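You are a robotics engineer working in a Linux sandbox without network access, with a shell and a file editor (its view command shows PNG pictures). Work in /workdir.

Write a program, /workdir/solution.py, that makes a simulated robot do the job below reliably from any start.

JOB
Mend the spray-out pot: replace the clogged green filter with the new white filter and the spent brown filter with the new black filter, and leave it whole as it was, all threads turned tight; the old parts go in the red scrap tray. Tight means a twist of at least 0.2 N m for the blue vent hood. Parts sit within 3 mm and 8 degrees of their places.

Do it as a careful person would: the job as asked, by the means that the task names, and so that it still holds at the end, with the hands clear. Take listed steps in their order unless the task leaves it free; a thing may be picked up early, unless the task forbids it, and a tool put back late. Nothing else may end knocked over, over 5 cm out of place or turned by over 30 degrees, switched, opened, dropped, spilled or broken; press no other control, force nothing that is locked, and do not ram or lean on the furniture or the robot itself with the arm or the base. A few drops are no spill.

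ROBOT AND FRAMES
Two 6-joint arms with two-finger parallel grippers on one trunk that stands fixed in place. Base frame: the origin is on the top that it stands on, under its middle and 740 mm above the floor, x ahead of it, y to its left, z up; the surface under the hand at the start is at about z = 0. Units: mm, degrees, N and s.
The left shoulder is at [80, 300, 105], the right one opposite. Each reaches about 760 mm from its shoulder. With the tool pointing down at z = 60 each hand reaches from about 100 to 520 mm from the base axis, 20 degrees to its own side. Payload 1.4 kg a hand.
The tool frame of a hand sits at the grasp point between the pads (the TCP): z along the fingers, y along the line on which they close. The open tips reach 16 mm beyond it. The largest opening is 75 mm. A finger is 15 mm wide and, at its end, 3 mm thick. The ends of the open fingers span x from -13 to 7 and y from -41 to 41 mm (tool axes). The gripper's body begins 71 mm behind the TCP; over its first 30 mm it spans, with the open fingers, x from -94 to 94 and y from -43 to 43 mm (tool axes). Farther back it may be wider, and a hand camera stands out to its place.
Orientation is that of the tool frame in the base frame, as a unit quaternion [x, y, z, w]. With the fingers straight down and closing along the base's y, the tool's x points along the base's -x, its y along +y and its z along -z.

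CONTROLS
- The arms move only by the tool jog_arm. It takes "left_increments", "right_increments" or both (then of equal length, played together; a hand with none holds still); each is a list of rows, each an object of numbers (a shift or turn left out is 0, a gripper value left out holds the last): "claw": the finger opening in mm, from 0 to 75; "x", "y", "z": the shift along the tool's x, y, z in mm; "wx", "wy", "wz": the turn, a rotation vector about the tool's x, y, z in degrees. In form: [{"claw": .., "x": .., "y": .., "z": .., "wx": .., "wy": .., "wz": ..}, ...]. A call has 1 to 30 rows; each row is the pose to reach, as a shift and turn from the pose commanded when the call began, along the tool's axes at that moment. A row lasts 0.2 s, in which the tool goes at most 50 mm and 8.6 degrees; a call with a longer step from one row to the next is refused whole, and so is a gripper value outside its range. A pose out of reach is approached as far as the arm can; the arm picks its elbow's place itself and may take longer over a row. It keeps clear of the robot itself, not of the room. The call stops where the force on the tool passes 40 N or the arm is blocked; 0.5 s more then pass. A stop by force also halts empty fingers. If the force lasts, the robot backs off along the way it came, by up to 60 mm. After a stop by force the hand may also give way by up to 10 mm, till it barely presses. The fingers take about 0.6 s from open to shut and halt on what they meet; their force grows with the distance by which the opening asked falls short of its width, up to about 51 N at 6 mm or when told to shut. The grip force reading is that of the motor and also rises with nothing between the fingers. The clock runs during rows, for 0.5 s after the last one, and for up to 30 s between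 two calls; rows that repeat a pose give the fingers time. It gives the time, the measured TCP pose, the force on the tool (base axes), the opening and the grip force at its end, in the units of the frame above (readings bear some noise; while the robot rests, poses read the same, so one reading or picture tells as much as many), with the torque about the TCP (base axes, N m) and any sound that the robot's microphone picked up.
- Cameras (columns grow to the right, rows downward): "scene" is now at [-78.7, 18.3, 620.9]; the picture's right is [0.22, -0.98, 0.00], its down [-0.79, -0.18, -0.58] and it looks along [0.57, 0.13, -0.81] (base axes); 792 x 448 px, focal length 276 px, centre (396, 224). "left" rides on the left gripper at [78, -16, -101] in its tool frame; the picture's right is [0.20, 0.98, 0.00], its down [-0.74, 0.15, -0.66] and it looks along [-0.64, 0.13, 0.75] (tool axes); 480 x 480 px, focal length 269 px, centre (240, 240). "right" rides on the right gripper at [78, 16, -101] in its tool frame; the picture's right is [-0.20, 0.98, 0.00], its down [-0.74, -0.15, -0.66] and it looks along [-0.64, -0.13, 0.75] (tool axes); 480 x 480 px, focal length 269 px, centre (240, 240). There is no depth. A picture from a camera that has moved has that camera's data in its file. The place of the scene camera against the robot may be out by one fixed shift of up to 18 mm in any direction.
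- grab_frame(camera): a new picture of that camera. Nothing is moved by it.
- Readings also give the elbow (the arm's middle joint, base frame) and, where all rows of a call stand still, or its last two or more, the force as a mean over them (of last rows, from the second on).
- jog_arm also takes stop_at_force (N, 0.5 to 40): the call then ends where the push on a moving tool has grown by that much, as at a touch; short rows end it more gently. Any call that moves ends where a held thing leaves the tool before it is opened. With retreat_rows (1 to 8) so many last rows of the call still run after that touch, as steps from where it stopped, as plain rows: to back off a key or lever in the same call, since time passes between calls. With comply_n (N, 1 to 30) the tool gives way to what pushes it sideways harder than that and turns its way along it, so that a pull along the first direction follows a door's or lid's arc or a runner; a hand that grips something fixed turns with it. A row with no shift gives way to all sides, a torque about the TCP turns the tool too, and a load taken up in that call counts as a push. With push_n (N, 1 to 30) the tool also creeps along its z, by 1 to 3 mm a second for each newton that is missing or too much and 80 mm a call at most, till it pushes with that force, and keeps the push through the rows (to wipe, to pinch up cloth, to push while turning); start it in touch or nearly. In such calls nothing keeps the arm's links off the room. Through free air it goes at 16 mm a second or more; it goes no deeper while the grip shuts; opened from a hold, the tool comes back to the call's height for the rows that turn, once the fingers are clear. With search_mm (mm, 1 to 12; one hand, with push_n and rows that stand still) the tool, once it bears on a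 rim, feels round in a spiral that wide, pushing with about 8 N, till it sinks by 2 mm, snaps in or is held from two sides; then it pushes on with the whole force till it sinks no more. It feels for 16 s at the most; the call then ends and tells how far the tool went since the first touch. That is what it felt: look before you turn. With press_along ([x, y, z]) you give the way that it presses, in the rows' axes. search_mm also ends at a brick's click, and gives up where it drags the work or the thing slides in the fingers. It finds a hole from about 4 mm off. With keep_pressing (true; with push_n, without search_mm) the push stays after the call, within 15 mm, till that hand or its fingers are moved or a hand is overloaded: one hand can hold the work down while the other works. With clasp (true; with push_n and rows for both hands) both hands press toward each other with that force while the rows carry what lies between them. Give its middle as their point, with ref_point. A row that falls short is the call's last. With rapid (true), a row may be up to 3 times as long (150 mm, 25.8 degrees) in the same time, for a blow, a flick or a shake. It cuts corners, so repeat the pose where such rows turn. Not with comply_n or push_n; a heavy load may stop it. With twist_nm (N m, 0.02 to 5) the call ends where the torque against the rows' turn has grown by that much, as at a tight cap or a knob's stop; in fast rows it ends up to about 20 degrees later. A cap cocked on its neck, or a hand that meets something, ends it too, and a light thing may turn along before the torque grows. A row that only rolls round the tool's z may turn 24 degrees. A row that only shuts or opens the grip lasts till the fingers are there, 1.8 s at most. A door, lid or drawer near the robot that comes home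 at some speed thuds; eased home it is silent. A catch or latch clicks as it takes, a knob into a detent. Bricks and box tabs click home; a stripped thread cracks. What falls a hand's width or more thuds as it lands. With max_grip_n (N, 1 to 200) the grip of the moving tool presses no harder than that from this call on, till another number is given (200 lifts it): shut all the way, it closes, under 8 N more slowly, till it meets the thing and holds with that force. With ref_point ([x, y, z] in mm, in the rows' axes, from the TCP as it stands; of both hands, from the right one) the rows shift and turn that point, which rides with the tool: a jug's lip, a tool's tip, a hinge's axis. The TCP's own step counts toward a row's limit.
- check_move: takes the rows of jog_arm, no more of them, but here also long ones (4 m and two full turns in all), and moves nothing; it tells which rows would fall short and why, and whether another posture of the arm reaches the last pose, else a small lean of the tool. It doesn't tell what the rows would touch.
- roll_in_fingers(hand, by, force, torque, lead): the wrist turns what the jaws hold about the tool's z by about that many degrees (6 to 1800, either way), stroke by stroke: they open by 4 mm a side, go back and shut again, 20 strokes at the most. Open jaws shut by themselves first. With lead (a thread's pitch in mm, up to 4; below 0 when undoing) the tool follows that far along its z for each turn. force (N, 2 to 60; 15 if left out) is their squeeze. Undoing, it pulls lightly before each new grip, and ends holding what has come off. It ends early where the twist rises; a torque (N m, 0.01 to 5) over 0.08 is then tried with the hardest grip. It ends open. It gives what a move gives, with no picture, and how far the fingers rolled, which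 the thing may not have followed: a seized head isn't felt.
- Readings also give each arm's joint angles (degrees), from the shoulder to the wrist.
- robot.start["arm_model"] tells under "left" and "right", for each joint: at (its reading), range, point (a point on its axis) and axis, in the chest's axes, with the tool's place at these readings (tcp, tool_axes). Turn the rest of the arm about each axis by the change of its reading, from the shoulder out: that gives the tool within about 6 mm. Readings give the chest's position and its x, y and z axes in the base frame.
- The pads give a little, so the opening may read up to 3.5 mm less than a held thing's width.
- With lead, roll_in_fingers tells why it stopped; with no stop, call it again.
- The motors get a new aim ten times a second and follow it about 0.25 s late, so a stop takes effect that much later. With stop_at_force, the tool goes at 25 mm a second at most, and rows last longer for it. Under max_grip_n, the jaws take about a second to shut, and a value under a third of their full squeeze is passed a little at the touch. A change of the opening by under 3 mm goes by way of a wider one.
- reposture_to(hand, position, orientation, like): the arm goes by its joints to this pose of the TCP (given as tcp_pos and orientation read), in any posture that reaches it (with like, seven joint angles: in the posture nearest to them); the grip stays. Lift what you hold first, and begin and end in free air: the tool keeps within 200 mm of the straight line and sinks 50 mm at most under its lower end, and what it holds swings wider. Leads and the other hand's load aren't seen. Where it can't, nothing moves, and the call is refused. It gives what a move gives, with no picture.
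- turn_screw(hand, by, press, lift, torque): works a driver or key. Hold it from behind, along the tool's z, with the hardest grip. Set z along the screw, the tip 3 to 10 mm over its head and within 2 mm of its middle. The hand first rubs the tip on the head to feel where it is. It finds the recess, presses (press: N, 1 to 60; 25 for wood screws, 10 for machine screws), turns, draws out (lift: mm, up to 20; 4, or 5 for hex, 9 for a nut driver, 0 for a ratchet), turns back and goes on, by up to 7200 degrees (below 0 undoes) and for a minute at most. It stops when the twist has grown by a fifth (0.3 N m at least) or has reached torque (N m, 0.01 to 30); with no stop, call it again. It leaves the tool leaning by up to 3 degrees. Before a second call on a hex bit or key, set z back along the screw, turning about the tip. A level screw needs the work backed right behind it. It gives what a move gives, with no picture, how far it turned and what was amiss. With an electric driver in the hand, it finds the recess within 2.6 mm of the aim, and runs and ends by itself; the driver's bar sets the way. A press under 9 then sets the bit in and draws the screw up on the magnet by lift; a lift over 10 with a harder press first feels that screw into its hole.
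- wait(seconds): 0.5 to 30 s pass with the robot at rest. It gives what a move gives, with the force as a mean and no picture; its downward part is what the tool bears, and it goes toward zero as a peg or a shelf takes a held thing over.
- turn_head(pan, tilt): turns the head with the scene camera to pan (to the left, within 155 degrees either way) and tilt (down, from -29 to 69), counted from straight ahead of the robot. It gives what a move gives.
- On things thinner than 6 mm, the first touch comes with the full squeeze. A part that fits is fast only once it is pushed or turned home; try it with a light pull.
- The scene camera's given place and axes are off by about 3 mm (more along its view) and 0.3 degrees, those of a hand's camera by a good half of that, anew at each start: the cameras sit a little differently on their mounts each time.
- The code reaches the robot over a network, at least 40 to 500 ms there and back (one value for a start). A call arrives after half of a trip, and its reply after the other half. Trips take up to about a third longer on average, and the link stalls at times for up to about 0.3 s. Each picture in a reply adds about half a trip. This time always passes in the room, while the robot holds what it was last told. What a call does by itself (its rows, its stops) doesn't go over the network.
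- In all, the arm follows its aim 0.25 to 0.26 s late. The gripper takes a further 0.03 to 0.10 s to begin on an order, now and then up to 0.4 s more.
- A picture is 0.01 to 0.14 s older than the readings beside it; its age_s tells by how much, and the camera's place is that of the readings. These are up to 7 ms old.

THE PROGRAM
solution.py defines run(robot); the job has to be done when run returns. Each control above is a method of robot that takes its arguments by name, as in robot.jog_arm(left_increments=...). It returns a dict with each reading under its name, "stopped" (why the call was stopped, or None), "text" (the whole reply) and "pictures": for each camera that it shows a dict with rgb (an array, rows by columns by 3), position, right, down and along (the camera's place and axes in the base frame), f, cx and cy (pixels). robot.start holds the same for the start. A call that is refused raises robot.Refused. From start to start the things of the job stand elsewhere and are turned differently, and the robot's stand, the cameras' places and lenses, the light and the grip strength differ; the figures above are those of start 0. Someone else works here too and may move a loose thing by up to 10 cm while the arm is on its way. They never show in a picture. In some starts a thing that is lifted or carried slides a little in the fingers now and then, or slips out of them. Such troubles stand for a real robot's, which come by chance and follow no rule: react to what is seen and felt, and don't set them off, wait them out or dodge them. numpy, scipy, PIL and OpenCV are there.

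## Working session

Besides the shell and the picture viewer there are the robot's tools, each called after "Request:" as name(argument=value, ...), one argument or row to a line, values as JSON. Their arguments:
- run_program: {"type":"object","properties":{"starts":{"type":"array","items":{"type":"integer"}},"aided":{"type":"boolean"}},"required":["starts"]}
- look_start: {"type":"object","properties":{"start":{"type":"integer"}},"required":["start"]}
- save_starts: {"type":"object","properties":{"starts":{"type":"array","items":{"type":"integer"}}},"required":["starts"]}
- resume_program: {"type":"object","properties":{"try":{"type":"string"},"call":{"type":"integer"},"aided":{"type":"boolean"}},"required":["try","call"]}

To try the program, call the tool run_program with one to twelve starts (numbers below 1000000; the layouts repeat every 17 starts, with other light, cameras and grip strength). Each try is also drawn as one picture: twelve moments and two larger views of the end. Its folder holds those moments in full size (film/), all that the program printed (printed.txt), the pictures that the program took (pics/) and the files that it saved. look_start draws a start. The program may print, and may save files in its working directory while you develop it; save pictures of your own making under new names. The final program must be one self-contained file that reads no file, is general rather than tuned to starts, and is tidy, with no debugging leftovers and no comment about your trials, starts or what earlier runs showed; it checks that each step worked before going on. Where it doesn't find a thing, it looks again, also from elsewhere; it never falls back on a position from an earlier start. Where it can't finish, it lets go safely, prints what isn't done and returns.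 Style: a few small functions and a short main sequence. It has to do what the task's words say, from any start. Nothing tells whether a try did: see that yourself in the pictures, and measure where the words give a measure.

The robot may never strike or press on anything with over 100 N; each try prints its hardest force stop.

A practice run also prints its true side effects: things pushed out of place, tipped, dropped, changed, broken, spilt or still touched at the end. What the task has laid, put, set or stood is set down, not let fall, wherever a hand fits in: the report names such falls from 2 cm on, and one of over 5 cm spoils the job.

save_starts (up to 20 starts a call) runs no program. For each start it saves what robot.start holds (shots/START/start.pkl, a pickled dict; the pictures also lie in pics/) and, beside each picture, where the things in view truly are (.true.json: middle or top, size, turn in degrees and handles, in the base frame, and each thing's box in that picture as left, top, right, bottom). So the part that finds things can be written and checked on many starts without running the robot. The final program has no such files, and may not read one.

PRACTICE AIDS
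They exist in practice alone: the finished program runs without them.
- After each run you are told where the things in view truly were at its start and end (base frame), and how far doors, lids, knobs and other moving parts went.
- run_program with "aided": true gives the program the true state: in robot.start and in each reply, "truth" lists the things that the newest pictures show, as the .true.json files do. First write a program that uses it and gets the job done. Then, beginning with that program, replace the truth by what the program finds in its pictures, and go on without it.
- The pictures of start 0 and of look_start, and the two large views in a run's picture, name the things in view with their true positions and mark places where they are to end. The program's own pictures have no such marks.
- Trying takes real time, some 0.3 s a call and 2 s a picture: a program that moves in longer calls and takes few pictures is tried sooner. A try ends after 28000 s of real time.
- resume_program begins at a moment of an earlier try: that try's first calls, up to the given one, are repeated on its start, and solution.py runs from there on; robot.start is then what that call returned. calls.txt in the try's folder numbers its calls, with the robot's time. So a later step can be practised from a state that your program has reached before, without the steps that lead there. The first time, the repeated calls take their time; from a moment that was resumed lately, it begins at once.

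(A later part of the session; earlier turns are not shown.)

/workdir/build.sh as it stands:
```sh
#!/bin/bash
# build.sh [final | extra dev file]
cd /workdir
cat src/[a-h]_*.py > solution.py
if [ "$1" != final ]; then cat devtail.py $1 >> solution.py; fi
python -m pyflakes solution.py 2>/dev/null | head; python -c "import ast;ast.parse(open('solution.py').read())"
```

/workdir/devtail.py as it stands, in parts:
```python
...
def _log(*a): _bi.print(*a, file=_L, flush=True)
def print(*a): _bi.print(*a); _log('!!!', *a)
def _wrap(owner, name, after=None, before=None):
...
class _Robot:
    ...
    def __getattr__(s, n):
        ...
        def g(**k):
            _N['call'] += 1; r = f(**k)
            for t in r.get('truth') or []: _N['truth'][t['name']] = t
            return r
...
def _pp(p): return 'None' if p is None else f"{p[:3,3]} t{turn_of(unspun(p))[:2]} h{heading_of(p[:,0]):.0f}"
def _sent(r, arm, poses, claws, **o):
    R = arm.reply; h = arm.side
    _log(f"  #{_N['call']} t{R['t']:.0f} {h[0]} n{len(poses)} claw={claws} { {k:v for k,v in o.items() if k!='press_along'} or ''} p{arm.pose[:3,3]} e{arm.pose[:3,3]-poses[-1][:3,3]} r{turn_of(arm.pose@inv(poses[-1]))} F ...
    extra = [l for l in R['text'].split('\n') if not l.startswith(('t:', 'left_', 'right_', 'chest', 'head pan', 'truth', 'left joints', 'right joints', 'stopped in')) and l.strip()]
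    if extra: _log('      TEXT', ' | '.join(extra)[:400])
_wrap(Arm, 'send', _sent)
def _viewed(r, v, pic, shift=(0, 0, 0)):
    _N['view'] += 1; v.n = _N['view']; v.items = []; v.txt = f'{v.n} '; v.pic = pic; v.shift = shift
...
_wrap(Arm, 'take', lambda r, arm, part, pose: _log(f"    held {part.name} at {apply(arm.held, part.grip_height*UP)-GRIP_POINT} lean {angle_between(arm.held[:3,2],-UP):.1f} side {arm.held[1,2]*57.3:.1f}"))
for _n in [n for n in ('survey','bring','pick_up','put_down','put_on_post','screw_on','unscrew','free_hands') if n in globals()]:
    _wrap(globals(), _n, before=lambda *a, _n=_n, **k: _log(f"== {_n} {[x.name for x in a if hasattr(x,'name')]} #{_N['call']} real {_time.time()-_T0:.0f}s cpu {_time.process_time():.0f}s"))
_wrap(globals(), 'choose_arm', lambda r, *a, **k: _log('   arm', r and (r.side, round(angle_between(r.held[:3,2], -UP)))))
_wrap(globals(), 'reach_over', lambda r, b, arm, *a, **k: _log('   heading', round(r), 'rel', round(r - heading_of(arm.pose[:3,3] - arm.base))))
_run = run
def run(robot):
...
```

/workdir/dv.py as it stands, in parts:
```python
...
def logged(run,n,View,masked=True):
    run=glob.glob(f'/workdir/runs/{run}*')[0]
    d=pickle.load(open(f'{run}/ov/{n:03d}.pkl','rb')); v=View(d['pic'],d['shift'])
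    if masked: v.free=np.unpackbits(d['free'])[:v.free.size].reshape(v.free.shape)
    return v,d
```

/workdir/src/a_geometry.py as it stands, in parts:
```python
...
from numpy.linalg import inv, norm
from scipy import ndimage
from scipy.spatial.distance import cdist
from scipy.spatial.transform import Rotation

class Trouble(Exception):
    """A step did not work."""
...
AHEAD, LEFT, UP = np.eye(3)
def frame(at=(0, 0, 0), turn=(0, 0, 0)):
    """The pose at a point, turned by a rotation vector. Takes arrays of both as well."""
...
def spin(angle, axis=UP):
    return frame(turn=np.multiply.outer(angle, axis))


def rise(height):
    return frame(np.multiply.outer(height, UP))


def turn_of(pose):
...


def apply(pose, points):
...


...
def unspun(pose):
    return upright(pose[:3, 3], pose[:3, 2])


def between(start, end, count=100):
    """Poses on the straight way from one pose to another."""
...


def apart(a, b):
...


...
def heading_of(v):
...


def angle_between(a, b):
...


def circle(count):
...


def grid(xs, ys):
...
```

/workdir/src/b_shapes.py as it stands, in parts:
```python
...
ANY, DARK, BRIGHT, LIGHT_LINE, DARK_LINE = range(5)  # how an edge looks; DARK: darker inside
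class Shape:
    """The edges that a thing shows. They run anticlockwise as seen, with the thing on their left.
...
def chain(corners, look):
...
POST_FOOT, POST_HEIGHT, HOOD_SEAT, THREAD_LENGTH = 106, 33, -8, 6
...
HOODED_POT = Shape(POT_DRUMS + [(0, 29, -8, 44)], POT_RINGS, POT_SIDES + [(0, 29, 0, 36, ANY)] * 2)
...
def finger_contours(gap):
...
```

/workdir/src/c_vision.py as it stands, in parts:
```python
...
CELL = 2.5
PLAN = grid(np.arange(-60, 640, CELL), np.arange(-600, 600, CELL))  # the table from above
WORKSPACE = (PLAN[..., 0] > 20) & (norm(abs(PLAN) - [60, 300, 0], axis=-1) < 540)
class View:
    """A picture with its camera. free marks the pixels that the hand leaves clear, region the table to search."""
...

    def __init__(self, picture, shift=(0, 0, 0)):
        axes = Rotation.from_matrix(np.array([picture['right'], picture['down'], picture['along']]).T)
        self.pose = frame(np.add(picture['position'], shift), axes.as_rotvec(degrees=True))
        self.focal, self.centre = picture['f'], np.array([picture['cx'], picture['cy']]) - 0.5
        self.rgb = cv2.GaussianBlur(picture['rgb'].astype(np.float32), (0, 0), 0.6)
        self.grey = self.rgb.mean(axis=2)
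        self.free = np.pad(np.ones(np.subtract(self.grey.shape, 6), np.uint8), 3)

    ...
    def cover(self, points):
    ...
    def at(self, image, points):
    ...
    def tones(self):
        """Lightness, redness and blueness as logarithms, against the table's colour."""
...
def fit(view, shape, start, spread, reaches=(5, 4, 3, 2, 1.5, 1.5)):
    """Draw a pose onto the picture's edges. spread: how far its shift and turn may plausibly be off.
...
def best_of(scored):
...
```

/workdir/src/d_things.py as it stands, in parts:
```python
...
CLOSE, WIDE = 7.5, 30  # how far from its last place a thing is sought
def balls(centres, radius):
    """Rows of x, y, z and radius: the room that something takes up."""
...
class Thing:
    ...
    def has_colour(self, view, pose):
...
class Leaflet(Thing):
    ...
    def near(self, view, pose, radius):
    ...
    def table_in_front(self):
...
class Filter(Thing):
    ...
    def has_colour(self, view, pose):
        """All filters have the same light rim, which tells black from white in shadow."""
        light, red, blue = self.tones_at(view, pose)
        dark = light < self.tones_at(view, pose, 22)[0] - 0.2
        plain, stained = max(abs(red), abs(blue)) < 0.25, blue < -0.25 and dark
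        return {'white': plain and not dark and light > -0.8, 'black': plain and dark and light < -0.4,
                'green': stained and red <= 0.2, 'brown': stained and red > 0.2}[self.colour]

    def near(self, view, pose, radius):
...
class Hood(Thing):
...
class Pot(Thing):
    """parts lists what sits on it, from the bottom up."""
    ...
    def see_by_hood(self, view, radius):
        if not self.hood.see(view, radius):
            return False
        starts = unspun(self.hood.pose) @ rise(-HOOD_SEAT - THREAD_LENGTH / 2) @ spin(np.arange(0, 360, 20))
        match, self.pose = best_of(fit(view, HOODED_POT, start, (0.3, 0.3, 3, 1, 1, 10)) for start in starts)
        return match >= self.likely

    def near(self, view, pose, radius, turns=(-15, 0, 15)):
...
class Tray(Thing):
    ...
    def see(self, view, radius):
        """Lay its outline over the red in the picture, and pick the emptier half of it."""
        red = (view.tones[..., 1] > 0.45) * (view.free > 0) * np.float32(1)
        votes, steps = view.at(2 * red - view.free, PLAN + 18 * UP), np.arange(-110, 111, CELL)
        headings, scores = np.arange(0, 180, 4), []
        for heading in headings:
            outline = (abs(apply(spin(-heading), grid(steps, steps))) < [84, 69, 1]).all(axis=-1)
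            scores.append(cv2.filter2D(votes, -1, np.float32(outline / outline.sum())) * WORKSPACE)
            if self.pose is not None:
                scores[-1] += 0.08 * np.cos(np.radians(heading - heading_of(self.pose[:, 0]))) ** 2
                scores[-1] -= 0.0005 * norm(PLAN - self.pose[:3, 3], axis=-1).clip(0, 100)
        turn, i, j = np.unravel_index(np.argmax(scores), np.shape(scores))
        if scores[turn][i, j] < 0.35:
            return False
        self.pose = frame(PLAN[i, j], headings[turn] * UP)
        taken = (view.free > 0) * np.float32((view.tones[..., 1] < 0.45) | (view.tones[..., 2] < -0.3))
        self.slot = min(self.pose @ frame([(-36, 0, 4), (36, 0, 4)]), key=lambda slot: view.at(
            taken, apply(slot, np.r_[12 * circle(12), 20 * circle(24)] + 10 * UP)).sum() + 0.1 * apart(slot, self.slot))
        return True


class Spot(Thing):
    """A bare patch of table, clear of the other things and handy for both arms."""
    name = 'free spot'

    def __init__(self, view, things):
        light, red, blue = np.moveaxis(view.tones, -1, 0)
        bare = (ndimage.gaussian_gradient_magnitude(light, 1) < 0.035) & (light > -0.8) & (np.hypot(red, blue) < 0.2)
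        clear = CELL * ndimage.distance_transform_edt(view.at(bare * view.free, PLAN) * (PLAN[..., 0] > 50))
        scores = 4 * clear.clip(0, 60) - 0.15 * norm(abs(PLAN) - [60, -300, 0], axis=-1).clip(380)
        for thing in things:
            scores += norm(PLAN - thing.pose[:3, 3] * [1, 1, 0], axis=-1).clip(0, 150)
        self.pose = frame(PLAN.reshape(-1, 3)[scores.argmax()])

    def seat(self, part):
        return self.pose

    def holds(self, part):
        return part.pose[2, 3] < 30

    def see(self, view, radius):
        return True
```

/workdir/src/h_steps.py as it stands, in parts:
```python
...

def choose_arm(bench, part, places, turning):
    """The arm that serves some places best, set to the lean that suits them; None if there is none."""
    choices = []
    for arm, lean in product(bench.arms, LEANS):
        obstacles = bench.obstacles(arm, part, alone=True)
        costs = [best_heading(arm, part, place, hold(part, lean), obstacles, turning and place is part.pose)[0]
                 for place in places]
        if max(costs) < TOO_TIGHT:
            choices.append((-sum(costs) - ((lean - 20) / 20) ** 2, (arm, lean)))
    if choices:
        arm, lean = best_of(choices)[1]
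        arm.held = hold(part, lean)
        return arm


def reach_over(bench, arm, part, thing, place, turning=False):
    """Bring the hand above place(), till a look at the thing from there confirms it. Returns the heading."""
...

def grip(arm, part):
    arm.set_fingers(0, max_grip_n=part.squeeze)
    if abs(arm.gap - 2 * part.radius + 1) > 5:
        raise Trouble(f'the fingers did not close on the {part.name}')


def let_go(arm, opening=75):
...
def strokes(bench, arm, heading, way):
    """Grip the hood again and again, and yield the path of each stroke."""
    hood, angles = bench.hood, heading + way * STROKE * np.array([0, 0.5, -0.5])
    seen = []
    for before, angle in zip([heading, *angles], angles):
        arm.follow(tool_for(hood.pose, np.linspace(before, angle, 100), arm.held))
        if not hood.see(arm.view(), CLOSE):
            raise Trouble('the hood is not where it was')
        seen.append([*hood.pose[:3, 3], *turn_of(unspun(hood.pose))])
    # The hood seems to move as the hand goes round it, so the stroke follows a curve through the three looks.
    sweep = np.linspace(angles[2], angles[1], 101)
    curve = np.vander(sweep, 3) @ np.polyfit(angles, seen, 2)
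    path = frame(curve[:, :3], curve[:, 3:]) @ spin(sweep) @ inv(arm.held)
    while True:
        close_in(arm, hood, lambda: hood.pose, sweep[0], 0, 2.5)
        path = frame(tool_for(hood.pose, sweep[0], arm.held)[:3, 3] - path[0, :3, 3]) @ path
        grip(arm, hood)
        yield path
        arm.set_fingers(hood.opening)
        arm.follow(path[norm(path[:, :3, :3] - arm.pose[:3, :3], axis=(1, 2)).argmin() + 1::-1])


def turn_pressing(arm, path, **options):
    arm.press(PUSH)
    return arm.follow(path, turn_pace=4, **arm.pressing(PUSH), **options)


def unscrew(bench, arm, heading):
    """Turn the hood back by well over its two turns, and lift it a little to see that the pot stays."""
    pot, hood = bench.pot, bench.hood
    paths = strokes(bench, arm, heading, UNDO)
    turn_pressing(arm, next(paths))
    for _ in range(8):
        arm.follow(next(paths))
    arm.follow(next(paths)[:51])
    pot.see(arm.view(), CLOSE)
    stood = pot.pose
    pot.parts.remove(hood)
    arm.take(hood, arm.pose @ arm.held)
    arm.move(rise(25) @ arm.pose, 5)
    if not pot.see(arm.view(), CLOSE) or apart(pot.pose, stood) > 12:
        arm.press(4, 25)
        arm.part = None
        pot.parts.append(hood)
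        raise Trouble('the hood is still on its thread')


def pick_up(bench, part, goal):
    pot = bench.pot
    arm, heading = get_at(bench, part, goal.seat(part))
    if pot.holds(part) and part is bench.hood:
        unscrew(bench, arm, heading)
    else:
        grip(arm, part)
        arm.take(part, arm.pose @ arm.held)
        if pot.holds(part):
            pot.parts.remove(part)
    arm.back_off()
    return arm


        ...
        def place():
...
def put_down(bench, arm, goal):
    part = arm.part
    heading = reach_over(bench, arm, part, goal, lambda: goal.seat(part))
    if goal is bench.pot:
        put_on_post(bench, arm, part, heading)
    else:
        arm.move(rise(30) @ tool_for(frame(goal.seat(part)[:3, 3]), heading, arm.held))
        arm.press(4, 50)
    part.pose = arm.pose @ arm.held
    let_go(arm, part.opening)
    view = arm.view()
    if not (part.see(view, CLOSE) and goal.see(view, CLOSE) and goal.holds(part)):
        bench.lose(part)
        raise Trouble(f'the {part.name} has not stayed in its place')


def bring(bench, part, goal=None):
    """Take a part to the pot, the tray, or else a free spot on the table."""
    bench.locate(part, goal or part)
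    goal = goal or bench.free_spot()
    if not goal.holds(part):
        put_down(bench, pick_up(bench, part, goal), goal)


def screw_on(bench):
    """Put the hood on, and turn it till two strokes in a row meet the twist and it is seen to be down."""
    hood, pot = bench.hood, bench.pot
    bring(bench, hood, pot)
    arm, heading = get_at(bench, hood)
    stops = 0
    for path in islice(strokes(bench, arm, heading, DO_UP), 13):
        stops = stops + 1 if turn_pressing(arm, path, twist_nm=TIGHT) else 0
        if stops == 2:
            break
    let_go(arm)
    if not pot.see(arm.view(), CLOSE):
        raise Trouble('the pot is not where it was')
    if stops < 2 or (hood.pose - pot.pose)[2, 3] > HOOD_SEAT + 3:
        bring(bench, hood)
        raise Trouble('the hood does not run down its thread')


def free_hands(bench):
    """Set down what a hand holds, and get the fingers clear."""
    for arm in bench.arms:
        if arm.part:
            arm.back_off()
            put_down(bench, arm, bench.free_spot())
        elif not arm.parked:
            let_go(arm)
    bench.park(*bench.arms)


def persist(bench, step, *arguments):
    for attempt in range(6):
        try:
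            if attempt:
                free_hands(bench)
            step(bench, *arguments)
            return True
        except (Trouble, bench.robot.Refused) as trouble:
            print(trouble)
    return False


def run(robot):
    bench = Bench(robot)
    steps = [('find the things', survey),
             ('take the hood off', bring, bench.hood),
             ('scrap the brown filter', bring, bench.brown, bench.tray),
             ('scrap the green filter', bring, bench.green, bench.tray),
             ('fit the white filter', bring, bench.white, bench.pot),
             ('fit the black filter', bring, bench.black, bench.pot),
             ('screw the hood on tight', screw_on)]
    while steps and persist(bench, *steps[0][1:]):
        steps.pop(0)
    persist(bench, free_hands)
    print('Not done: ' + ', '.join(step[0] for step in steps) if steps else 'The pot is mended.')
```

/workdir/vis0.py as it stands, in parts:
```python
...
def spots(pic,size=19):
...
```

```bash
cd /workdir; rm -rf src_old; cp -r src src_old; python - <<'E'
import re
def sub(f,a,b):
    s=open(f).read(); assert s.count(a)==1,(f,a,s.count(a)); open(f,'w').write(s.replace(a,b))
sub('src/a_geometry.py','from scipy import ndimage\n','from scipy import ndimage\nfrom scipy.optimize import least_squares\n')
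sub('src/c_vision.py',"def __init__(self, picture, shift=(0, 0, 0)):","def __init__(self, picture, correction=np.eye(4)):")
sub('src/c_vision.py',"self.pose = frame(np.add(picture['position'], shift), axes.as_rotvec(degrees=True))","self.pose = correction @ frame(picture['position'], axes.as_rotvec(degrees=True))")
f='src/d_things.py'
sub(f,"not dark and light > -0.8","not dark and light > -1")
sub(f,"""        if not self.hood.see(view, radius):
            return False
        starts = unspun(self.hood.pose) @ rise(-HOOD_SEAT - THREAD_LENGTH / 2) @ spin(np.arange(0, 360, 20))
        match, self.pose = best_of(fit(view, HOODED_POT, start, (0.3, 0.3, 3, 1, 1, 10)) for start in starts)
        return match >= self.likely
""","""        \"\"\"The hood tells the pot's place and the body its heading, which is kept if the body is out of sight.\"\"\"
        if not self.hood.see(view, radius):
            return False
        centred = unspun(self.hood.pose) @ rise(-HOOD_SEAT - THREAD_LENGTH / 2)
        match, pose = best_of(fit(view, HOODED_POT, start, (0.3, 0.3, 3, 1, 1, 10))
                              for start in centred @ spin(np.arange(0, 360, 20)))
        if match >= self.sure:
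            self.pose = pose
        elif self.pose is not None:
            self.pose = centred @ spin(heading_of(self.pose[:, 0]))
        return self.pose is not None

    def has_caught(self, part, view):
        \"\"\"Whether a close view shows that a part has fallen onto the post.\"\"\"
        if self.holds(self.hood) or apart(view.pose, self.pose) > 300 or not self.see(view, WIDE):
            return False
        match, part.pose = part.near(view, self.seat(part), CLOSE)
        return match >= part.likely and part.has_colour(view, part.pose)
""")
sub(f,"np.float32((view.tones[..., 1] < 0.45) | (view.tones[..., 2] < -0.3))","np.float32(view.tones[..., 2] < -0.3)")
s=open(f).read(); i=s.index('class Spot(Thing):')
s=s[:i]+'''class Spot(Thing):
    """A bare patch of table."""
    name = 'free spot'

    def __init__(self, pose):
        self.pose = pose

    def seat(self, part):
        return self.pose

    def holds(self, part):
        return part.pose[2, 3] < 30

    def see(self, view, radius):
        return True


def bare_patches(view):
    """Points of the table that a view shows to be bare, each with the bare radius round it."""
    light, red, blue = np.moveaxis(view.tones, -1, 0)
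    bare = (ndimage.gaussian_gradient_magnitude(light, 1) < 0.035) & (light > -0.8) & (np.hypot(red, blue) < 0.2)
    clear = CELL * ndimage.distance_transform_edt(view.at(bare * view.free, PLAN) * WORKSPACE)
    return [(point, radius) for point, radius in zip(PLAN[::8, ::8].reshape(-1, 3), clear[::8, ::8].flat) if radius > 25]


'''
open(f,'w').write(s)
E
cat > src/e_arms.py <<'E'
# ---------------------------------------------------------------- arms

# For each joint: the step from the joint before it, its axis, and the range that is used.
JOINTS = [((0, 0, 0), UP, -140, 140), ((20, 0, 0), LEFT, -50, 118), ((0, 0, 264.1), LEFT, 30, 175),
          ((-59.9, 0, 245), LEFT, -88, 88), ((0, 0, 73.7), AHEAD, -88, 88), ((0, 0, 0), UP, -118, 118)]
WRIST_TO_TOOL = np.array([44, 0, 166.6])
GRIP_POINT = np.array([1.5, 0, 13])  # between the very tips, as the filters are flat
CAMERA = np.array([78, 16, -98])


class Linkage:
    """The geometry of one arm."""

    def __init__(self, side):
        self.side, self.sign = side, 1 if side == 'right' else -1
        self.base = np.array([60, -300 * self.sign, 105])

    def joints(self, tools):
        """The joint angles for an array of tool poses."""
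        wrist = tools[:, :3, 3] - tools[:, :3, :3] @ WRIST_TO_TOOL - self.base
        swing = heading_of(wrist)
        pitch, yaw, roll = Rotation.from_matrix((spin(-swing) @ tools)[:, :3, :3]).as_euler('YXZ').T
        out, up = norm(wrist[:, :2], axis=1) - 20 - 73.7 * np.sin(pitch), wrist[:, 2] - 73.7 * np.cos(pitch)
        bend = np.arccos(np.clip((out ** 2 + up ** 2 - 264.1 ** 2 - 252.2 ** 2) / (2 * 264.1 * 252.2), -1, 1))
        shoulder = np.arctan2(out, up) - np.arctan2(252.2 * np.sin(bend), 264.1 + 252.2 * np.cos(bend))
        elbow = bend + np.arctan2(59.9, 245)
        return np.c_[swing, np.degrees([shoulder, elbow, pitch % (2 * np.pi) - shoulder - elbow, yaw, roll]).T]

    def links(self, joints):
        """The poses of the links, and last of the tool, for an array of joint angles."""
        poses = [frame(self.base)]
        for (step, axis, _, _), angles in zip(JOINTS, joints.T):
            poses.append(poses[-1] @ frame(step, np.outer(angles, axis)))
        return poses[1:] + [poses[-1] @ frame(WRIST_TO_TOOL)]

    def bent(self, tools, angles):
        """An array of tool poses after each joint has turned by an angle."""
        return self.links(self.joints(tools) + angles)[-1]

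    def room(self, joints, gap=75, extra=np.empty((0, 4))):
        """Balls round the arm, for an array of joint angles; extra ones may be given in the tool frame."""
        _, upper, fore, _, _, _, tool = self.links(joints)
        finger = np.array([(4, 2, 12, 3), (-4, 2, 12, 3), (-4, 5, -8, 10), (-20, 12, -42, 22)]) + [0, gap / 2, 0, 0]
        hand = balls([CAMERA * [1, self.sign, 1], (35, 0, -100), (-43, 0, -100), (-44, 0, -165)], [24, 28, 52, 42])
        pieces = [(upper, balls(np.linspace(0, 264, 6)[:, None] * UP, 42)),
                  (fore, balls(np.linspace((-60, 0, 60), (-60, 0, 245), 4), 38)),
                  (tool, np.r_[hand, finger, finger * [1, -1, 1, 1], extra])]
        return np.hstack([np.dstack([local[:, :3] @ link[:, :3, :3].swapaxes(1, 2) + link[:, None, :3, 3],
                                     np.tile(local[:, 3], (len(joints), 1))]) for link, local in pieces])

    def bulk(self, tool, margin):
        return self.room(self.joints(tool[None]))[0] + [0, 0, 0, margin]

    def raised(self, swing=0, reach=210, height=210, lean=25):
        """A tool pose high over the table; the default is the arm's rest."""
        return frame(self.base * [1, 1, 0]) @ spin(swing) @ frame((reach, 0, height), (180 - lean) * LEFT)


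class Arm(Linkage):
    """told is the tool's pose as read, pose the same corrected by slack, the error of each joint's reading."""

    def __init__(self, robot, side):
        super().__init__(side)
        self.robot, self.slack, self.sightings = robot, np.zeros(6), []
        self.part, self.held = None, None  # what it holds, and the pose of that in the tool frame
        self.parked, self.bearing, self.ceiling = False, False, 0
        self.read(robot.start)
        fingers = Shape(lines=[line for contour in finger_contours(self.gap) for line in chain(contour, DARK)])
        _, seen = fit(View(robot.start['pictures'][side]), fingers, self.pose, (2, 2, 2, 0.01, 0.01, 0.01),
                      (8, 6, 4, 3, 2, 1.5))
        self.camera_shift = inv(seen) @ self.pose

    def read(self, reply):
        turn = Rotation.from_quat(reply[self.side + '_orientation']).as_rotvec(degrees=True)
        self.told, self.gap = frame(reply[self.side + '_tcp_pos'], turn), reply[self.side + '_finger_gap']
        self.pose, self.reply = self.bent(self.told[None], self.slack)[0], reply

    def calibrate(self, pot):
        """Learn the slack from a look at the pot, which truly stands upright on the table."""
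        self.sightings.append((self.told, inv(self.pose) @ pot.pose))
        tools, seen = map(np.array, zip(*self.sightings))

        def errors(slack):
            poses = self.bent(tools, slack) @ seen
            return np.r_[40 * poses[:, :2, 2].ravel(), (poses[:, 2, 3] - POST_FOOT) / 4, slack / 3]

        self.slack, before = least_squares(errors, self.slack).x, self.pose
        self.read(self.reply)
        for thing in (pot, *pot.parts):
            thing.pose = self.pose @ inv(before) @ thing.pose

    def take(self, part, pose):
        """Note that a part is in the fingers, and where."""
        held = inv(self.pose) @ pose
        self.part, self.held = part, held @ spin(heading_of(-held[0]))

    def view(self):
        """A picture from the hand. It also tells how a held part now sits in the fingers."""
        picture = self.robot.grab_frame(camera=self.side)['pictures'][self.side]
        view, part = View(picture, self.pose @ self.camera_shift @ inv(self.told)), self.part
        if part:
            match, pose = part.near(view, self.pose @ self.held, CLOSE)
            if match >= part.likely:
                self.take(part, pose)
            view.cover(apply(self.pose @ self.held, [(part.radius + 1) * circle(24) + z * UP for z in (0, part.height)]))
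        for contour in finger_contours(self.gap):
            view.cover(apply(self.pose, contour))
        view.cover(apply(self.pose, grid([-60, 20], [-70, 70]) - 55 * UP))
        return view

    def steps_to(self, poses):
        """Steps are taken from the measured pose, which cancels the arm's sag."""
        return inv(self.told) @ self.bent(poses, -self.slack)

    def rows(self, steps, claw=None):
        rows = np.c_[steps[:, :3, 3], turn_of(steps), np.full((len(steps), claw is not None), claw, float)]
        return {self.side + '_increments': [dict(zip(('x', 'y', 'z', 'wx', 'wy', 'wz', 'claw'), row))
                                            for row in rows.tolist()]}

    def can_follow(self, poses):
        return 'every row is in reach' in self.robot.check_move(**self.rows(self.steps_to(poses)))['text']

    def send(self, poses, claw=None, **options):
        """One row for each pose. Returns why they stopped, if so."""
        told, steps = self.told, self.steps_to(poses)
        self.read(self.robot.jog_arm(**self.rows(steps, claw), **options))
        stopped, missed = self.reply['stopped'], inv(told @ steps[-1]) @ self.told
        self.parked, self.bearing = False, 'push_n' in options and not stopped
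        if not (stopped or self.bearing) and apart(missed, frame()) > 15:
            self.read(self.robot.jog_arm(**self.rows(between(frame(), missed, 12))))  # takes back the aim
            stopped = 'fell short'
        if self.part and self.gap < 2 * self.part.radius - 8:
            part, self.part = self.part, None
            part.pose = None
            raise Trouble(f'the {part.name} slipped out of the fingers')
        return stopped

    def follow(self, path, pace=30, turn_pace=6, **options):
        """Go along a dense path of poses, so many mm and degrees a row. Returns why it stopped, if so."""
        moves = inv(path[:-1]) @ path[1:]
        effort = np.cumsum(np.maximum(norm(moves[:, :3, 3], axis=1) / pace, norm(turn_of(moves), axis=1) / turn_pace))
        marks = np.linspace(0, effort[-1], int(effort[-1]) + 2)[1:]
        rows = path[1:][np.searchsorted(effort, marks)]
        for batch in np.array_split(rows, len(rows) // 30 + 1):
            stopped = self.send(batch, **options)
            if stopped:
                return stopped

    def move(self, goal, pace=12):
        return self.follow(between(self.pose, goal), pace)

    def set_fingers(self, gap, **options):
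        """Open or shut them. A push is taken back meanwhile, or the soft arm would drop."""
        self.send(np.array([rise(4 * self.bearing) @ self.pose] * 2), gap, **options)

    def pressing(self, force):
        return {'push_n': force, 'press_along': (-self.told[2, :3]).tolist()}

    def press(self, force, depth=0):
        """Sink softly, through about so much free air at the most, till the hand bears down with a force."""
        self.send(np.array([self.pose] * min(int(depth / 2.2) + 5, 30)), **self.pressing(force))

    def back_off(self):
        """Rise to the height from which the hand came down."""
        if self.pose[2, 3] < self.ceiling - 5:
            self.move(rise(self.ceiling - self.pose[2, 3]) @ self.pose, 8)


E
cat > src/f_plan.py <<'E'
# ---------------------------------------------------------------- planning

TRUNK = np.r_[balls(np.linspace((-20, 0, 0), (-60, 0, 500), 12), 60),
              balls([(60, y, z) for y in (-300, 300) for z in (20, 55, 90)], 55)]
LEANS, HEADINGS, STROKE = (-24, -16, -8, 0, 6, 12, 16, 20, 24, 28, 32, 36), np.arange(-105, 106, 15), 90
TOO_TIGHT, HOVER = 6, 62


def hold(part, lean):
    """The pose that a part is meant to have in the tool frame."""
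    return frame(GRIP_POINT) @ inv(frame(part.grip_height * UP, (180 - lean) * LEFT))


def tool_for(place, heading, held):
    """The tool pose, facing a heading, that goes with a held part being at a place."""
    return unspun(place) @ spin(heading) @ inv(held)


def way_down(place, heading, held, turning):
    """Tool poses from above a place down to it, and if turning, on through a stroke."""
    turns = STROKE * np.array([0, 0.25, 0.5, 0, -0.25, -0.5]) if turning else np.zeros(1)
    return np.r_[rise([HOVER, 25]) @ tool_for(place, heading, held), tool_for(place, heading + turns, held)]


def tightness(arm, joints, gap, obstacles, load=np.empty((0, 4))):
    """For each set of joint angles, how near the arm comes to things and to its limits: 0 is roomy."""
    room = arm.room(joints, gap, load)
    upper_arm, others = room[:, :6], room[:, 6:]
    centres, radii = others[..., :3], others[0, :, 3]
    clear = (cdist(centres.reshape(-1, 3), obstacles[:, :3]) - obstacles[:, 3]).min(axis=1).reshape(len(joints), -1)
    own = norm(centres[:, 4:, None] - upper_arm[:, None, :, :3], axis=-1).min(axis=2) - upper_arm[0, 0, 3]
    clear[:, 4:] = np.minimum(clear[:, 4:], own)
    clear = np.minimum(clear, centres[..., 2] + np.where(radii < 20, 20, -12))
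    low, high = np.array([joint[2:] for joint in JOINTS]).T + arm.slack
    margins = np.c_[(clear - radii) / np.clip(radii, 6, 22), (joints - low - 2) / 6, (high - 2 - joints) / 6]
    return ((1 - margins).clip(0) ** 2).sum(axis=1) + TOO_TIGHT * (margins[:, -12:].min(axis=1) < 0)


def rate_headings(arm, part, place, held, obstacles, turning=False):
    """Each heading that leaves room for the way down to a place, with its cost before it."""
    headings = heading_of(place[:3, 3] - arm.base) + HEADINGS
    tools = rise([0, 25, HOVER])[:, None] @ tool_for(place, headings, held)
    costs = tightness(arm, arm.joints(tools.reshape(-1, 4, 4)), part.opening, obstacles).reshape(3, -1)
    strokes = ndimage.maximum_filter1d(costs[0], STROKE // 15 + 1, mode='constant', cval=np.inf) if turning else 0
    costs = costs.max(axis=0) + strokes + (HEADINGS / 120) ** 2 + (norm((place[:3, 3] - arm.base)[:2]) / 500) ** 4
    return [(cost, heading) for cost, heading in zip(costs, headings) if cost < TOO_TIGHT]


def least_cost(rated):
    return min(rated, default=[2 * TOO_TIGHT])[0]


def route(arm, goal, obstacles):
    """A dense path of tool poses to a goal: straight in the joints, or by way of high postures."""
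    start, end = arm.joints(np.array([arm.pose, goal]))
    postures = product((start[0], end[0]), (170, 230, 300, 370), (190, 240, 290), (25, 42))
    high = arm.joints(np.array([arm.raised(*posture) for posture in postures])).reshape(2, -1, 6)
    plans = [[start, end]] + [[start, *way, end] for a, b in zip(*high) for way in ([a], [b], [a, b])]
    load = arm.part.room(arm.held) if arm.part else np.empty((0, 4))

    def lengths(plan):
        return np.cumsum([0, *norm(np.diff(plan, axis=0) * [1, 1, 1, 0.5, 0.5, 0.3], axis=1)])

    def sampled(plan, count):
        marks = lengths(plan)
        return np.array([np.interp(np.linspace(0, marks[-1], count), marks, angles) for angles in zip(*plan)]).T

    def cost(plan):
        costs = tightness(arm, sampled(plan, 40), arm.gap, obstacles, load)
        return lengths(plan)[-1] * (0.1 + costs.mean()) + 30 * costs.max()

    return arm.links(sampled(min(plans, key=cost), 400))[-1]


E
cat > src/g_bench.py <<'E'
# ---------------------------------------------------------------- the bench

class Bench:
    """The robot and what it knows of the things before it."""

    def __init__(self, robot):
        self.robot, self.arms = robot, [Arm(robot, side) for side in ('left', 'right')]
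        self.green, self.brown, self.white, self.black = map(Filter, ('green', 'brown', 'white', 'black'))
        self.hood, self.tray, self.leaflet = Hood(), Tray(), Leaflet()
        self.pot = Pot([self.green, self.brown], self.hood)
        self.things = [self.leaflet, self.pot, self.tray, self.hood, self.green, self.brown, self.white, self.black]
        self.lean, self.spots = 20, []  # the favoured lean of the hands, and the free spots used so far

    def other(self, arm):
        return self.arms[arm is self.arms[0]]

    def obstacles(self, arm, ignored=None):
        """Balls round all that an arm could hit. The other arm counts as being at its rest."""
        other = self.other(arm)
        rooms = [thing.room(thing.pose) for thing in self.things
                 if thing.pose is not None and thing not in (ignored, arm.part)]
        return np.vstack([TRUNK, other.bulk(other.raised(), 30), *rooms])

    def travel(self, arm, path, claw=None):
        arm.ceiling = 0
        if arm.follow(path, claw=claw):
            raise Trouble(f'the {arm.side} hand was held up on its way')

    def withdraw(self, arm, inward=0):
        arm.back_off()
        self.travel(arm, route(arm, arm.raised(arm.sign * inward), self.obstacles(arm)))
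        arm.parked = inward == 0

    def park(self, *arms):
        for arm in arms:
            if not arm.parked:
                self.withdraw(arm)

    def holds(self, part, onward):
        """Each cost, arm and way to hold a part. Those cost less that also serve an onward place."""
        for arm, lean in product(self.arms, LEANS):
            held, cost = hold(part, lean), ((lean - self.lean) / 20) ** 2
            if onward is not None:
                cost += least_cost(rate_headings(arm, part, onward, held, self.obstacles(arm, part)))
            yield cost, arm, held

    def approach(self, part, place, holds, turning):
        """Take a hand to above a place, in the roomiest way that the robot allows. Returns arm and heading."""
        choices = [(extra + cost, arm, held, heading) for extra, arm, held in holds
                   for cost, heading in rate_headings(arm, part, place, held, self.obstacles(arm, part), turning)]
        for _, arm, held, heading in sorted(choices, key=lambda choice: choice[0])[:40]:
            self.park(self.other(arm))
            down = way_down(place, heading, held, turning)
            path = route(arm, down[0], self.obstacles(arm))
            if arm.can_follow(np.r_[path[20::20], down]):
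                self.travel(arm, path, None if arm.part else part.opening)
                arm.held = held
                return arm, heading
        raise Trouble(f'there is no room for a hand with the {part.name}')

    def head_view(self):
        return View(self.robot.grab_frame(camera='scene')['pictures']['scene'])

    def views(self):
        """Ever more thorough looks over the table."""
        yield from (arm.view() for arm in self.arms if not arm.parked)
        yield self.head_view()
        self.park(*self.arms)
        for arm in self.arms:
            for inward in (30, 65, 0):
                yield self.head_view()
                yield arm.view()
                self.withdraw(arm, inward)

    def sees(self, thing, view):
        """Seek a thing all over a view, but not among the leaflet's pictures."""
        if self.leaflet.pose is not None:
            view.region = self.leaflet.table_in_front()
        return thing.see(view, WIDE)

    def find(self, thing):
        """Look till it is found. A part that has fallen may have landed on the pot."""
        pot, loose = self.pot, isinstance(thing, (Filter, Hood))
        for view in self.views():
            if loose and pot.has_caught(thing, view) or self.sees(thing, view):
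                if loose and apart(thing.pose, pot.seat(thing)) < 40:
                    pot.parts.append(thing)
                return
        thing.pose = None
        raise Trouble(f'the {thing.name} is nowhere to be seen')

    def locate(self, *things):
        for thing in (self.pot, *things):
            if thing.pose is None:
                self.find(thing)

    def lose(self, part):
        part.pose = None
        if self.pot.holds(part):
            self.pot.parts.remove(part)

    def free_spot(self, arm):
        """A new spot for what a hand holds: bare, easy to get at, and out of the way."""
        view, obstacles = self.head_view(), self.obstacles(arm)
        for ball in np.vstack([each.bulk(each.pose, 10) for each in self.arms]):
            view.cover(ball[:3] + ball[3] * circle(12))
        shunned = [thing.pose[:2, 3] for thing in (self.pot, self.hood, self.white, self.black, *self.spots)
                   if thing.pose is not None and thing is not arm.part]
        _, point = best_of((4 * min(radius, 60) + norm(point[:2] - shunned, axis=1).clip(0, 150).sum()
                            - 50 * least_cost(rate_headings(arm, arm.part, frame(point), arm.held, obstacles)), point)
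                           for point, radius in bare_patches(view))
        if point is None:
            raise Trouble('no bare patch of table is to be seen')
        self.spots.append(Spot(frame(point)))
        return self.spots[-1]


E
python - <<'E'
def sub(f,a,b):
    s=open(f).read(); assert s.count(a)==1,(f,a,s.count(a)); open(f,'w').write(s.replace(a,b))
def subr(f,a,z,b):
    s=open(f).read(); i=s.index(a); j=s.index(z,i); open(f,'w').write(s[:i]+b+s[j:])
f='/workdir/src/h_steps.py'
subr(f,'def choose_arm','def grip(','''def reach_over(bench, part, holds, thing, place, turning=False):
    """Bring a hand above place(), till a look at the thing from there confirms it. Returns arm and heading."""
    for _ in range(5):
        arm, heading = bench.approach(part, place(), holds, turning)
        if not bench.sees(thing, arm.view()):
            bench.find(thing)
            continue
        if thing is bench.pot:
            arm.calibrate(thing)
        down = way_down(place(), heading, arm.held, turning)
        if apart(arm.pose, down[0]) < 30 and arm.can_follow(down):
            arm.ceiling = down[0, 2, 3]
            return arm, heading
    raise Trouble(f'no hand can get at the {thing.name}')


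def close_in(arm, thing, place, heading, height, tolerance):
    """Move and look by turns, till the hand is truly so high above place()."""
    for _ in range(3):
        aimed = place()
        stopped = arm.move(tool_for(aimed @ rise(height), heading, arm.held))
        if stopped or not thing.see(arm.view(), CLOSE) or apart(aimed, place()) > 15:
            raise Trouble(f'the {thing.name} is not where it was')
        miss = apart(arm.pose, tool_for(place() @ rise(height), heading, arm.held))
        if miss < tolerance:
            return
    if miss > tolerance + 5:
        raise Trouble(f'the hand does not come to the {thing.name}')


def get_at(bench, part, onward=None):
    """Set open fingers round a part that is to go to an onward place. Returns arm and heading."""
    source = bench.pot if bench.pot.holds(part) else part
    screwed = source is bench.pot and part is bench.hood
    arm, heading = reach_over(bench, part, list(bench.holds(part, onward)), source, lambda: part.pose, screwed)
    close_in(arm, source, lambda: part.pose, heading, 20, 6)
    close_in(arm, source, lambda: part.pose, heading, 0, 3)
    return arm, heading


''')
sub(f,'''def pick_up(bench, part, goal):
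    pot = bench.pot
    arm, heading = get_at(bench, part, goal.seat(part))
    if pot.holds(part) and part is bench.hood:
        unscrew(bench, arm, heading)
    else:
        grip(arm, part)
        arm.take(part, arm.pose @ arm.held)
        if pot.holds(part):
            pot.parts.remove(part)
    arm.back_off()
    return arm
''','''def pick_up(bench, part, onward):
    arm, _ = get_at(bench, part, onward)
    grip(arm, part)
    bench.lose(part)
    arm.take(part, arm.pose @ arm.held)
    arm.back_off()
    return arm
''')
sub(f,'''def unscrew(bench, arm, heading):
    """Turn the hood back by well over its two turns, and lift it a little to see that the pot stays."""
    pot, hood = bench.pot, bench.hood
''','''def unscrew(bench):
    """Turn the hood back by well over its two turns, and lift it a little to see that the pot stays."""
    pot, hood = bench.pot, bench.hood
    arm, heading = get_at(bench, hood)
''')
sub(f,"    heading = reach_over(bench, arm, part, goal, lambda: goal.seat(part))\n","    _, heading = reach_over(bench, part, [(0, arm, arm.held)], goal, lambda: goal.seat(part))\n")
subr(f,'def bring(','def screw_on','''def bring(bench, part, goal):
    """Take a part to the pot or the tray."""
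    bench.locate(part, goal)
    if not goal.holds(part):
        put_down(bench, pick_up(bench, part, goal.seat(part)), goal)


def take_off_hood(bench):
    bench.locate(bench.hood)
    if bench.pot.holds(bench.hood):
        unscrew(bench)
        free_hands(bench)


''')
sub(f,'''    let_go(arm)
    if not pot.see(arm.view(), CLOSE):
        raise Trouble('the pot is not where it was')
    if stops < 2 or (hood.pose - pot.pose)[2, 3] > HOOD_SEAT + 3:
        bring(bench, hood)
''','''    arm.set_fingers(hood.opening)
    if not pot.see(arm.view(), CLOSE):
        raise Trouble('the pot is not where it was')
    arm.back_off()
    if stops < 2 or (inv(pot.pose) @ hood.pose)[2, 3] > HOOD_SEAT + 3.5:
        take_off_hood(bench)
''')
subr(f,'def free_hands','def run(','''def free_hands(bench):
    """Set down what a hand holds, and get the fingers clear."""
    for arm in bench.arms:
        if arm.part:
            arm.back_off()
            put_down(bench, arm, bench.free_spot(arm))
        elif not arm.parked:
            let_go(arm)


def clear_away(bench):
    free_hands(bench)
    bench.park(*bench.arms)


def persist(bench, step, *arguments):
    """Try a step till it works, each time with the hands held differently."""
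    for attempt, bench.lean in enumerate((20, 20, 28, 12, 34, 20)):
        try:
            if attempt:
                free_hands(bench)
            step(bench, *arguments)
            return True
        except (Trouble, bench.robot.Refused) as trouble:
            print(trouble)
    return False


''')
sub(f,"('take the hood off', bring, bench.hood)","('take the hood off', take_off_hood)")
sub(f,"persist(bench, free_hands)","persist(bench, clear_away)")
E
cat src/h_steps.py | sed -n 1,20p
```

```text
# ---------------------------------------------------------------- steps

UNDO, DO_UP = 1, -1
PUSH, TIGHT = 13, 0.35  # the push keeps the pot from turning along with the hood
RETRIES = np.array([(0, 0, 0), (0, 0, 0), (2.5, 0, 0), (-2.5, 0, 0), (0, 2.5, 0), (0, -2.5, 0)])


def survey(bench):
    """Draw both hands back and note where everything is."""
    for _ in range(2):
        view = bench.head_view()
        for thing in (bench.leaflet, bench.pot, bench.tray, bench.white, bench.black):
            bench.sees(thing, view)
        bench.park(*bench.arms)
    bench.locate(bench.tray, bench.white, bench.black)


def reach_over(bench, part, holds, thing, place, turning=False):
    """Bring a hand above place(), till a look at the thing from there confirms it. Returns arm and heading."""
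    for _ in range(5):
```

```bash
cd /workdir; cat > ed.py <<'E'
def sub(f,a,b):
    f=f if '.' in f else __import__('glob').glob(f'/workdir/src/{f}_*.py')[0]
    s=open(f).read(); assert s.count(a)==1,(f,a,s.count(a)); open(f,'w').write(s.replace(a,b))
def subr(f,a,z,b):
    f=f if '.' in f else __import__('glob').glob(f'/workdir/src/{f}_*.py')[0]
    s=open(f).read(); i=s.index(a); j=s.index(z,i) if z else len(s); open(f,'w').write(s[:i]+b+s[j:])
E
python - <<'E'
from ed import *
subr('e',"    def rows(self","    def can_follow",'''    def rows(self, steps, claw=None):
        fingers = {} if claw is None else {'claw': claw}
        return {self.side + '_increments': [dict(zip(('x', 'y', 'z', 'wx', 'wy', 'wz'), row), **fingers)
                                            for row in np.c_[steps[:, :3, 3], turn_of(steps)].tolist()]}

''')
sub('h','''    if not pot.see(arm.view(), CLOSE):
        raise Trouble('the pot is not where it was')
    arm.back_off()
''','''    close_in(arm, pot, lambda: hood.pose, heading, 0, 6)
    arm.back_off()
''')
sub('d','''"""Points of the table that a view shows to be bare, each with the bare radius round it."""''','''"""Points between the arms where a view shows bare table, each with the bare radius round it."""''')
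sub('d',"view.at(bare * view.free, PLAN) * WORKSPACE)","view.at(bare * view.free, PLAN) * view.region * (abs(PLAN[..., 1]) < 340))")
sub('g','''    def sees(self, thing, view):
        """Seek a thing all over a view, but not among the leaflet's pictures."""
        if self.leaflet.pose is not None:
            view.region = self.leaflet.table_in_front()
        return thing.see(view, WIDE)
''','''    def cropped(self, view):
        """Keep searches off the leaflet, whose pictures show the same things."""
        if self.leaflet.pose is not None:
            view.region = self.leaflet.table_in_front()
        return view

    def sees(self, thing, view):
        return thing.see(self.cropped(view), WIDE)
''')
sub('g',"view, obstacles = self.head_view(), self.obstacles(arm)","view, obstacles = self.cropped(self.head_view()), self.obstacles(arm)")
D='/workdir/devtail.py'
subr(D,"def _sent(","def _viewed",'''def _sent(arm, poses, claws, o, r):
    R = arm.reply; h = arm.side
    _log(f"  #{_N['call']} t{R['t']:.0f} {h[0]} n{len(poses)} claw={claws} { {k:v for k,v in o.items() if k!='press_along'} or ''} p{arm.pose[:3,3]} e{arm.pose[:3,3]-poses[-1][:3,3]} r{turn_of(arm.pose@inv(poses[-1]))} F{R[h+'_wrist_force']} T{R[h+'_ft_torque']} g{arm.gap}", R['stopped'] or r or '')
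    extra = [l for l in R['text'].split('\\n') if not l.startswith(('t:', 'left_', 'right_', 'chest', 'head pan', 'truth', 'left joints', 'right joints', 'stopped in')) and l.strip()]
    if extra: _log('      TEXT', ' | '.join(extra)[:400])
    if r == 'fell short' or R['stopped']: _log('      STOP', r, R['stopped'])
_send = Arm.send
def _send2(arm, poses, claw=None, **o):
    r = None
    try: r = _send(arm, poses, claw, **o); return r
    finally: _sent(arm, poses, claw, o, r)
Arm.send = _send2
def _checked(r, arm, poses):
    if not r: _log(f"    check {arm.side} no: {poses[-1][:3,3]} lean {angle_between(poses[-1][:3,2], -UP):.0f} rel {(heading_of(-poses[-1][:,0]) - heading_of(poses[-1][:3,3]-arm.base) + 180) % 360 - 180:.0f} n{len(poses)}", _N['text'][_N['text'].find('(row'):][:90])
_wrap(Arm, 'can_follow', _checked)
_wrap(Arm, 'calibrate', lambda r, arm, pot: _log(f"    slack {arm.side} {arm.slack} pot {_pp(pot.pose)}"))
''')
sub(D,"_N['call'] += 1; r = f(**k)","_N['call'] += 1; r = f(**k); _N['text'] = r.get('text')")
sub(D,"def _viewed(r, v, pic, shift=(0, 0, 0)):","def _viewed(r, v, pic, shift=np.eye(4)):")
subr(D,"_wrap(globals(), 'choose_arm'","_run = run","""_wrap(Bench, 'approach', lambda r, b, part, place, *a: _log(f"   approach {r[0].side} lean {np.degrees(np.arcsin(-r[0].held[0,2])):.0f} heading {r[1]:.0f} rel {r[1] - heading_of(place[:3,3] - r[0].base):.0f} to {place[:3,3]}"))
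""")
sub(D,"'unscrew','free_hands')","'unscrew','free_hands','take_off_hood')")
sub('/workdir/dv.py',"v=View(d['pic'],d['shift'])","c=np.array(d['shift'],float)\n    if c.shape==(3,): c=np.r_[np.c_[np.eye(3),c],[[0,0,0,1]]]\n    v=View(d['pic'],c)")
E
./build.sh; cat > t_plan.py <<'E'
from dv import *
load('a-h',globals())
class R: pass
def world(i):
    s,T=start(i); r=R(); r.start=s; b=Bench(r)
    def tp(n,dz,yaw=0): t=T[n]; return frame(np.array(t['centre'])+dz*UP,(t['yaw']+yaw)*UP)
    b.hood.pose=tp('blue vent hood',-23)
    b.pot.pose=frame(b.hood.pose[:3,3]+8*UP,T['spray-out pot']['yaw']*UP)
    b.leaflet.pose=tp('spray-out pot leaflet',-133,90)@frame((-96,0,0))
    b.tray.pose=tp('red scrap tray',-11)
    for n in ('white','black'): getattr(b,n).pose=tp(n+' filter',-8) if n+' filter' in T else frame((243,460,0))
    return b,s
def best(b,part,place,onward,turning=False):
    ch=sorted([(e+c,c,e,a.side[0],np.degrees(np.arcsin(-h[0,2])),hd-heading_of(place[:3,3]-a.base),a,h,hd) for e,a,h in b.holds(part,onward) for c,hd in rate_headings(a,part,place,h,b.obstacles(a,part),turning)],key=lambda x:x[0])
    return ch
if __name__=='__main__':
  for i in range(17):
    b,s=world(i); o=f'{i:2d}'; t=time.time()
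    def show(n,ch): return f' | {n} '+('%.1f+%.1f %s %.0f %.0f'%ch[0][1:6] if ch else 'NONE')
    ch=best(b,b.hood,b.hood.pose,None,True); o+=show('hood',ch)
    a,h,hd=ch[0][6:]; a.part,a.held=b.hood,h; a.pose=way_down(b.hood.pose,hd,h,False)[0]; b.other(a).pose=b.other(a).raised()
    b.head_view=lambda: View(s['pictures']['scene'])
    sp=b.free_spot(a); o+=f' spot {sp.pose[:2,3]}'; b.hood.pose=sp.pose; a.part=None; b.pot.parts=[]
    o+=show('green',best(b,b.green,b.pot.pose,b.tray.pose@frame((36,0,4))))
    o+=show('white',best(b,b.white,b.white.pose,b.pot.pose))
    o+=show('black',best(b,b.black,b.black.pose,b.pot.pose@rise(16)))
    print(o,'%.0fs'%(time.time()-t))
E
python t_plan.py
```

```text
 0 | hood 0.2+0.0 r 20 0 spot [ 140. -100.] | green 0.2+0.1 r 20 0 | white 0.1+0.4 l 20 0 | black 0.1+0.4 l 20 0 2s
 1 | hood 0.4+0.0 r 20 0 spot [ 140. -100.] | green 0.5+0.1 r 20 15 | white 0.2+0.5 l 20 0 | black 0.2+0.5 l 20 0 2s
 2 | hood 0.0+0.0 l 20 0 spot [300.  40.] | green 0.0+0.5 l 20 15 | white 0.2+0.0 l 20 0 | black 0.0+0.1 l 20 15 1s
 3 | hood 0.1+0.0 r 20 0 spot [100.  80.] | green 0.1+0.2 r 20 0 | white 0.1+0.3 l 20 0 | black 0.2+0.3 l 20 0 1s
 4 | hood 0.3+0.0 r 20 0 spot [ 100. -100.] | green 0.3+0.2 r 20 0 | white 0.3+0.3 r 20 -30 | black 0.1+0.7 l 24 15 1s
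 5 | hood 0.3+0.0 r 20 0 spot [  80. -100.] | green 0.3+0.1 r 20 0 | white 0.2+0.3 r 20 0 | black 0.2+1.3 l 32 0 2s
 6 | hood 0.0+0.0 r 20 0 spot [ 80. 100.] | green 0.0+0.1 r 20 0 | white 0.6+0.0 r 20 -30 | black 0.6+0.0 r 20 30 1s
 7 | hood 0.2+0.0 r 20 0 spot [100. -80.] | green 0.2+0.1 r 20 0 | white 0.0+0.3 l 20 0 | black 0.2+0.3 l 20 0 2s
 8 | hood 0.2+0.0 r 20 0 spot [100. -80.] | green 0.2+0.2 r 20 0 | white 0.4+0.4 l 20 0 | black 0.1+0.4 l 20 30 2s
 9 | hood 0.2+0.0 r 20 0 spot [  80. -100.] | green 0.2+0.1 r 20 0 | white 0.2+0.2 l 20 0 | black 0.1+0.2 l 20 45 2s
10 | hood 0.3+0.0 r 20 0 spot [ 140. -100.] | green 0.3+0.1 r 20 0 | white 0.1+0.5 l 20 45 | black 0.5+0.6 l 24 -45 2s
11 | hood 0.1+0.0 r 20 0 spot [ 80. 100.] | green 0.1+0.1 r 20 0 | white 0.2+0.3 l 20 0 | black 0.4+0.3 l 16 60 1s
12 | hood 0.1+0.0 r 20 0 spot [  80. -140.] | green 0.1+0.2 r 20 15 | white 0.1+0.6 l 20 0 | black 0.5+0.1 r 20 0 1s
13 | hood 0.1+0.0 r 20 0 spot [ 100. -140.] | green 0.2+0.2 r 20 15 | white 0.3+0.4 l 20 15 | black 3.4+1.1 l 16 60 1s
14 | hood 0.4+0.0 l 20 0 spot [140. 100.] | green 0.5+0.2 r 20 15 | white 0.3+0.4 l 20 0 | black 0.1+0.4 l 20 0 2s
15 | hood 0.1+0.0 r 20 0 spot [  80. -120.] | green 0.1+0.0 r 20 0 | white 0.1+0.6 l 28 0 | black 0.2+0.4 l 20 0 2s
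16 | hood 0.1+0.0 r 20 0 spot [100. -80.] | green 0.1+0.3 r 20 0 | white 0.4+0.1 r 20 0 | black 1.5+0.7 r 36 15 1s
```

```bash
cd /workdir; python - <<'E'
from ed import *
sub('g',"self.cropped(self.head_view()), self.obstacles(arm)","self.cropped(self.head_view()), self.obstacles(arm) + [0, 0, 0, 20]")
E
./build.sh; python t_plan.py | cut -c1-50 | paste - -
```

```text
 0 | hood 0.2+0.0 r 20 0 spot [140. -80.] | green 	 1 | hood 0.4+0.0 r 20 0 spot [140. -80.] | green 
 2 | hood 0.0+0.0 l 20 0 spot [300.  40.] | green 	 3 | hood 0.1+0.0 r 20 0 spot [120. 100.] | green 
 4 | hood 0.3+0.0 r 20 0 spot [ 100. -120.] | gree	 5 | hood 0.3+0.0 r 20 0 spot [ 100. -120.] | gree
 6 | hood 0.0+0.0 r 20 0 spot [  80. -140.] | gree	 7 | hood 0.2+0.0 r 20 0 spot [ 100. -120.] | gree
 8 | hood 0.2+0.0 r 20 0 spot [ 100. -120.] | gree	 9 | hood 0.2+0.0 r 20 0 spot [ 100. -120.] | gree
10 | hood 0.3+0.0 r 20 0 spot [140. -80.] | green 	11 | hood 0.1+0.0 r 20 0 spot [  80. -140.] | gree
12 | hood 0.1+0.0 r 20 0 spot [  80. -140.] | gree	13 | hood 0.1+0.0 r 20 0 spot [ 100. -120.] | gree
14 | hood 0.4+0.0 l 20 0 spot [140. 100.] | green 	15 | hood 0.1+0.0 r 20 0 spot [  80. -120.] | gree
16 | hood 0.1+0.0 r 20 0 spot [ 100. -120.] | gree	
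```

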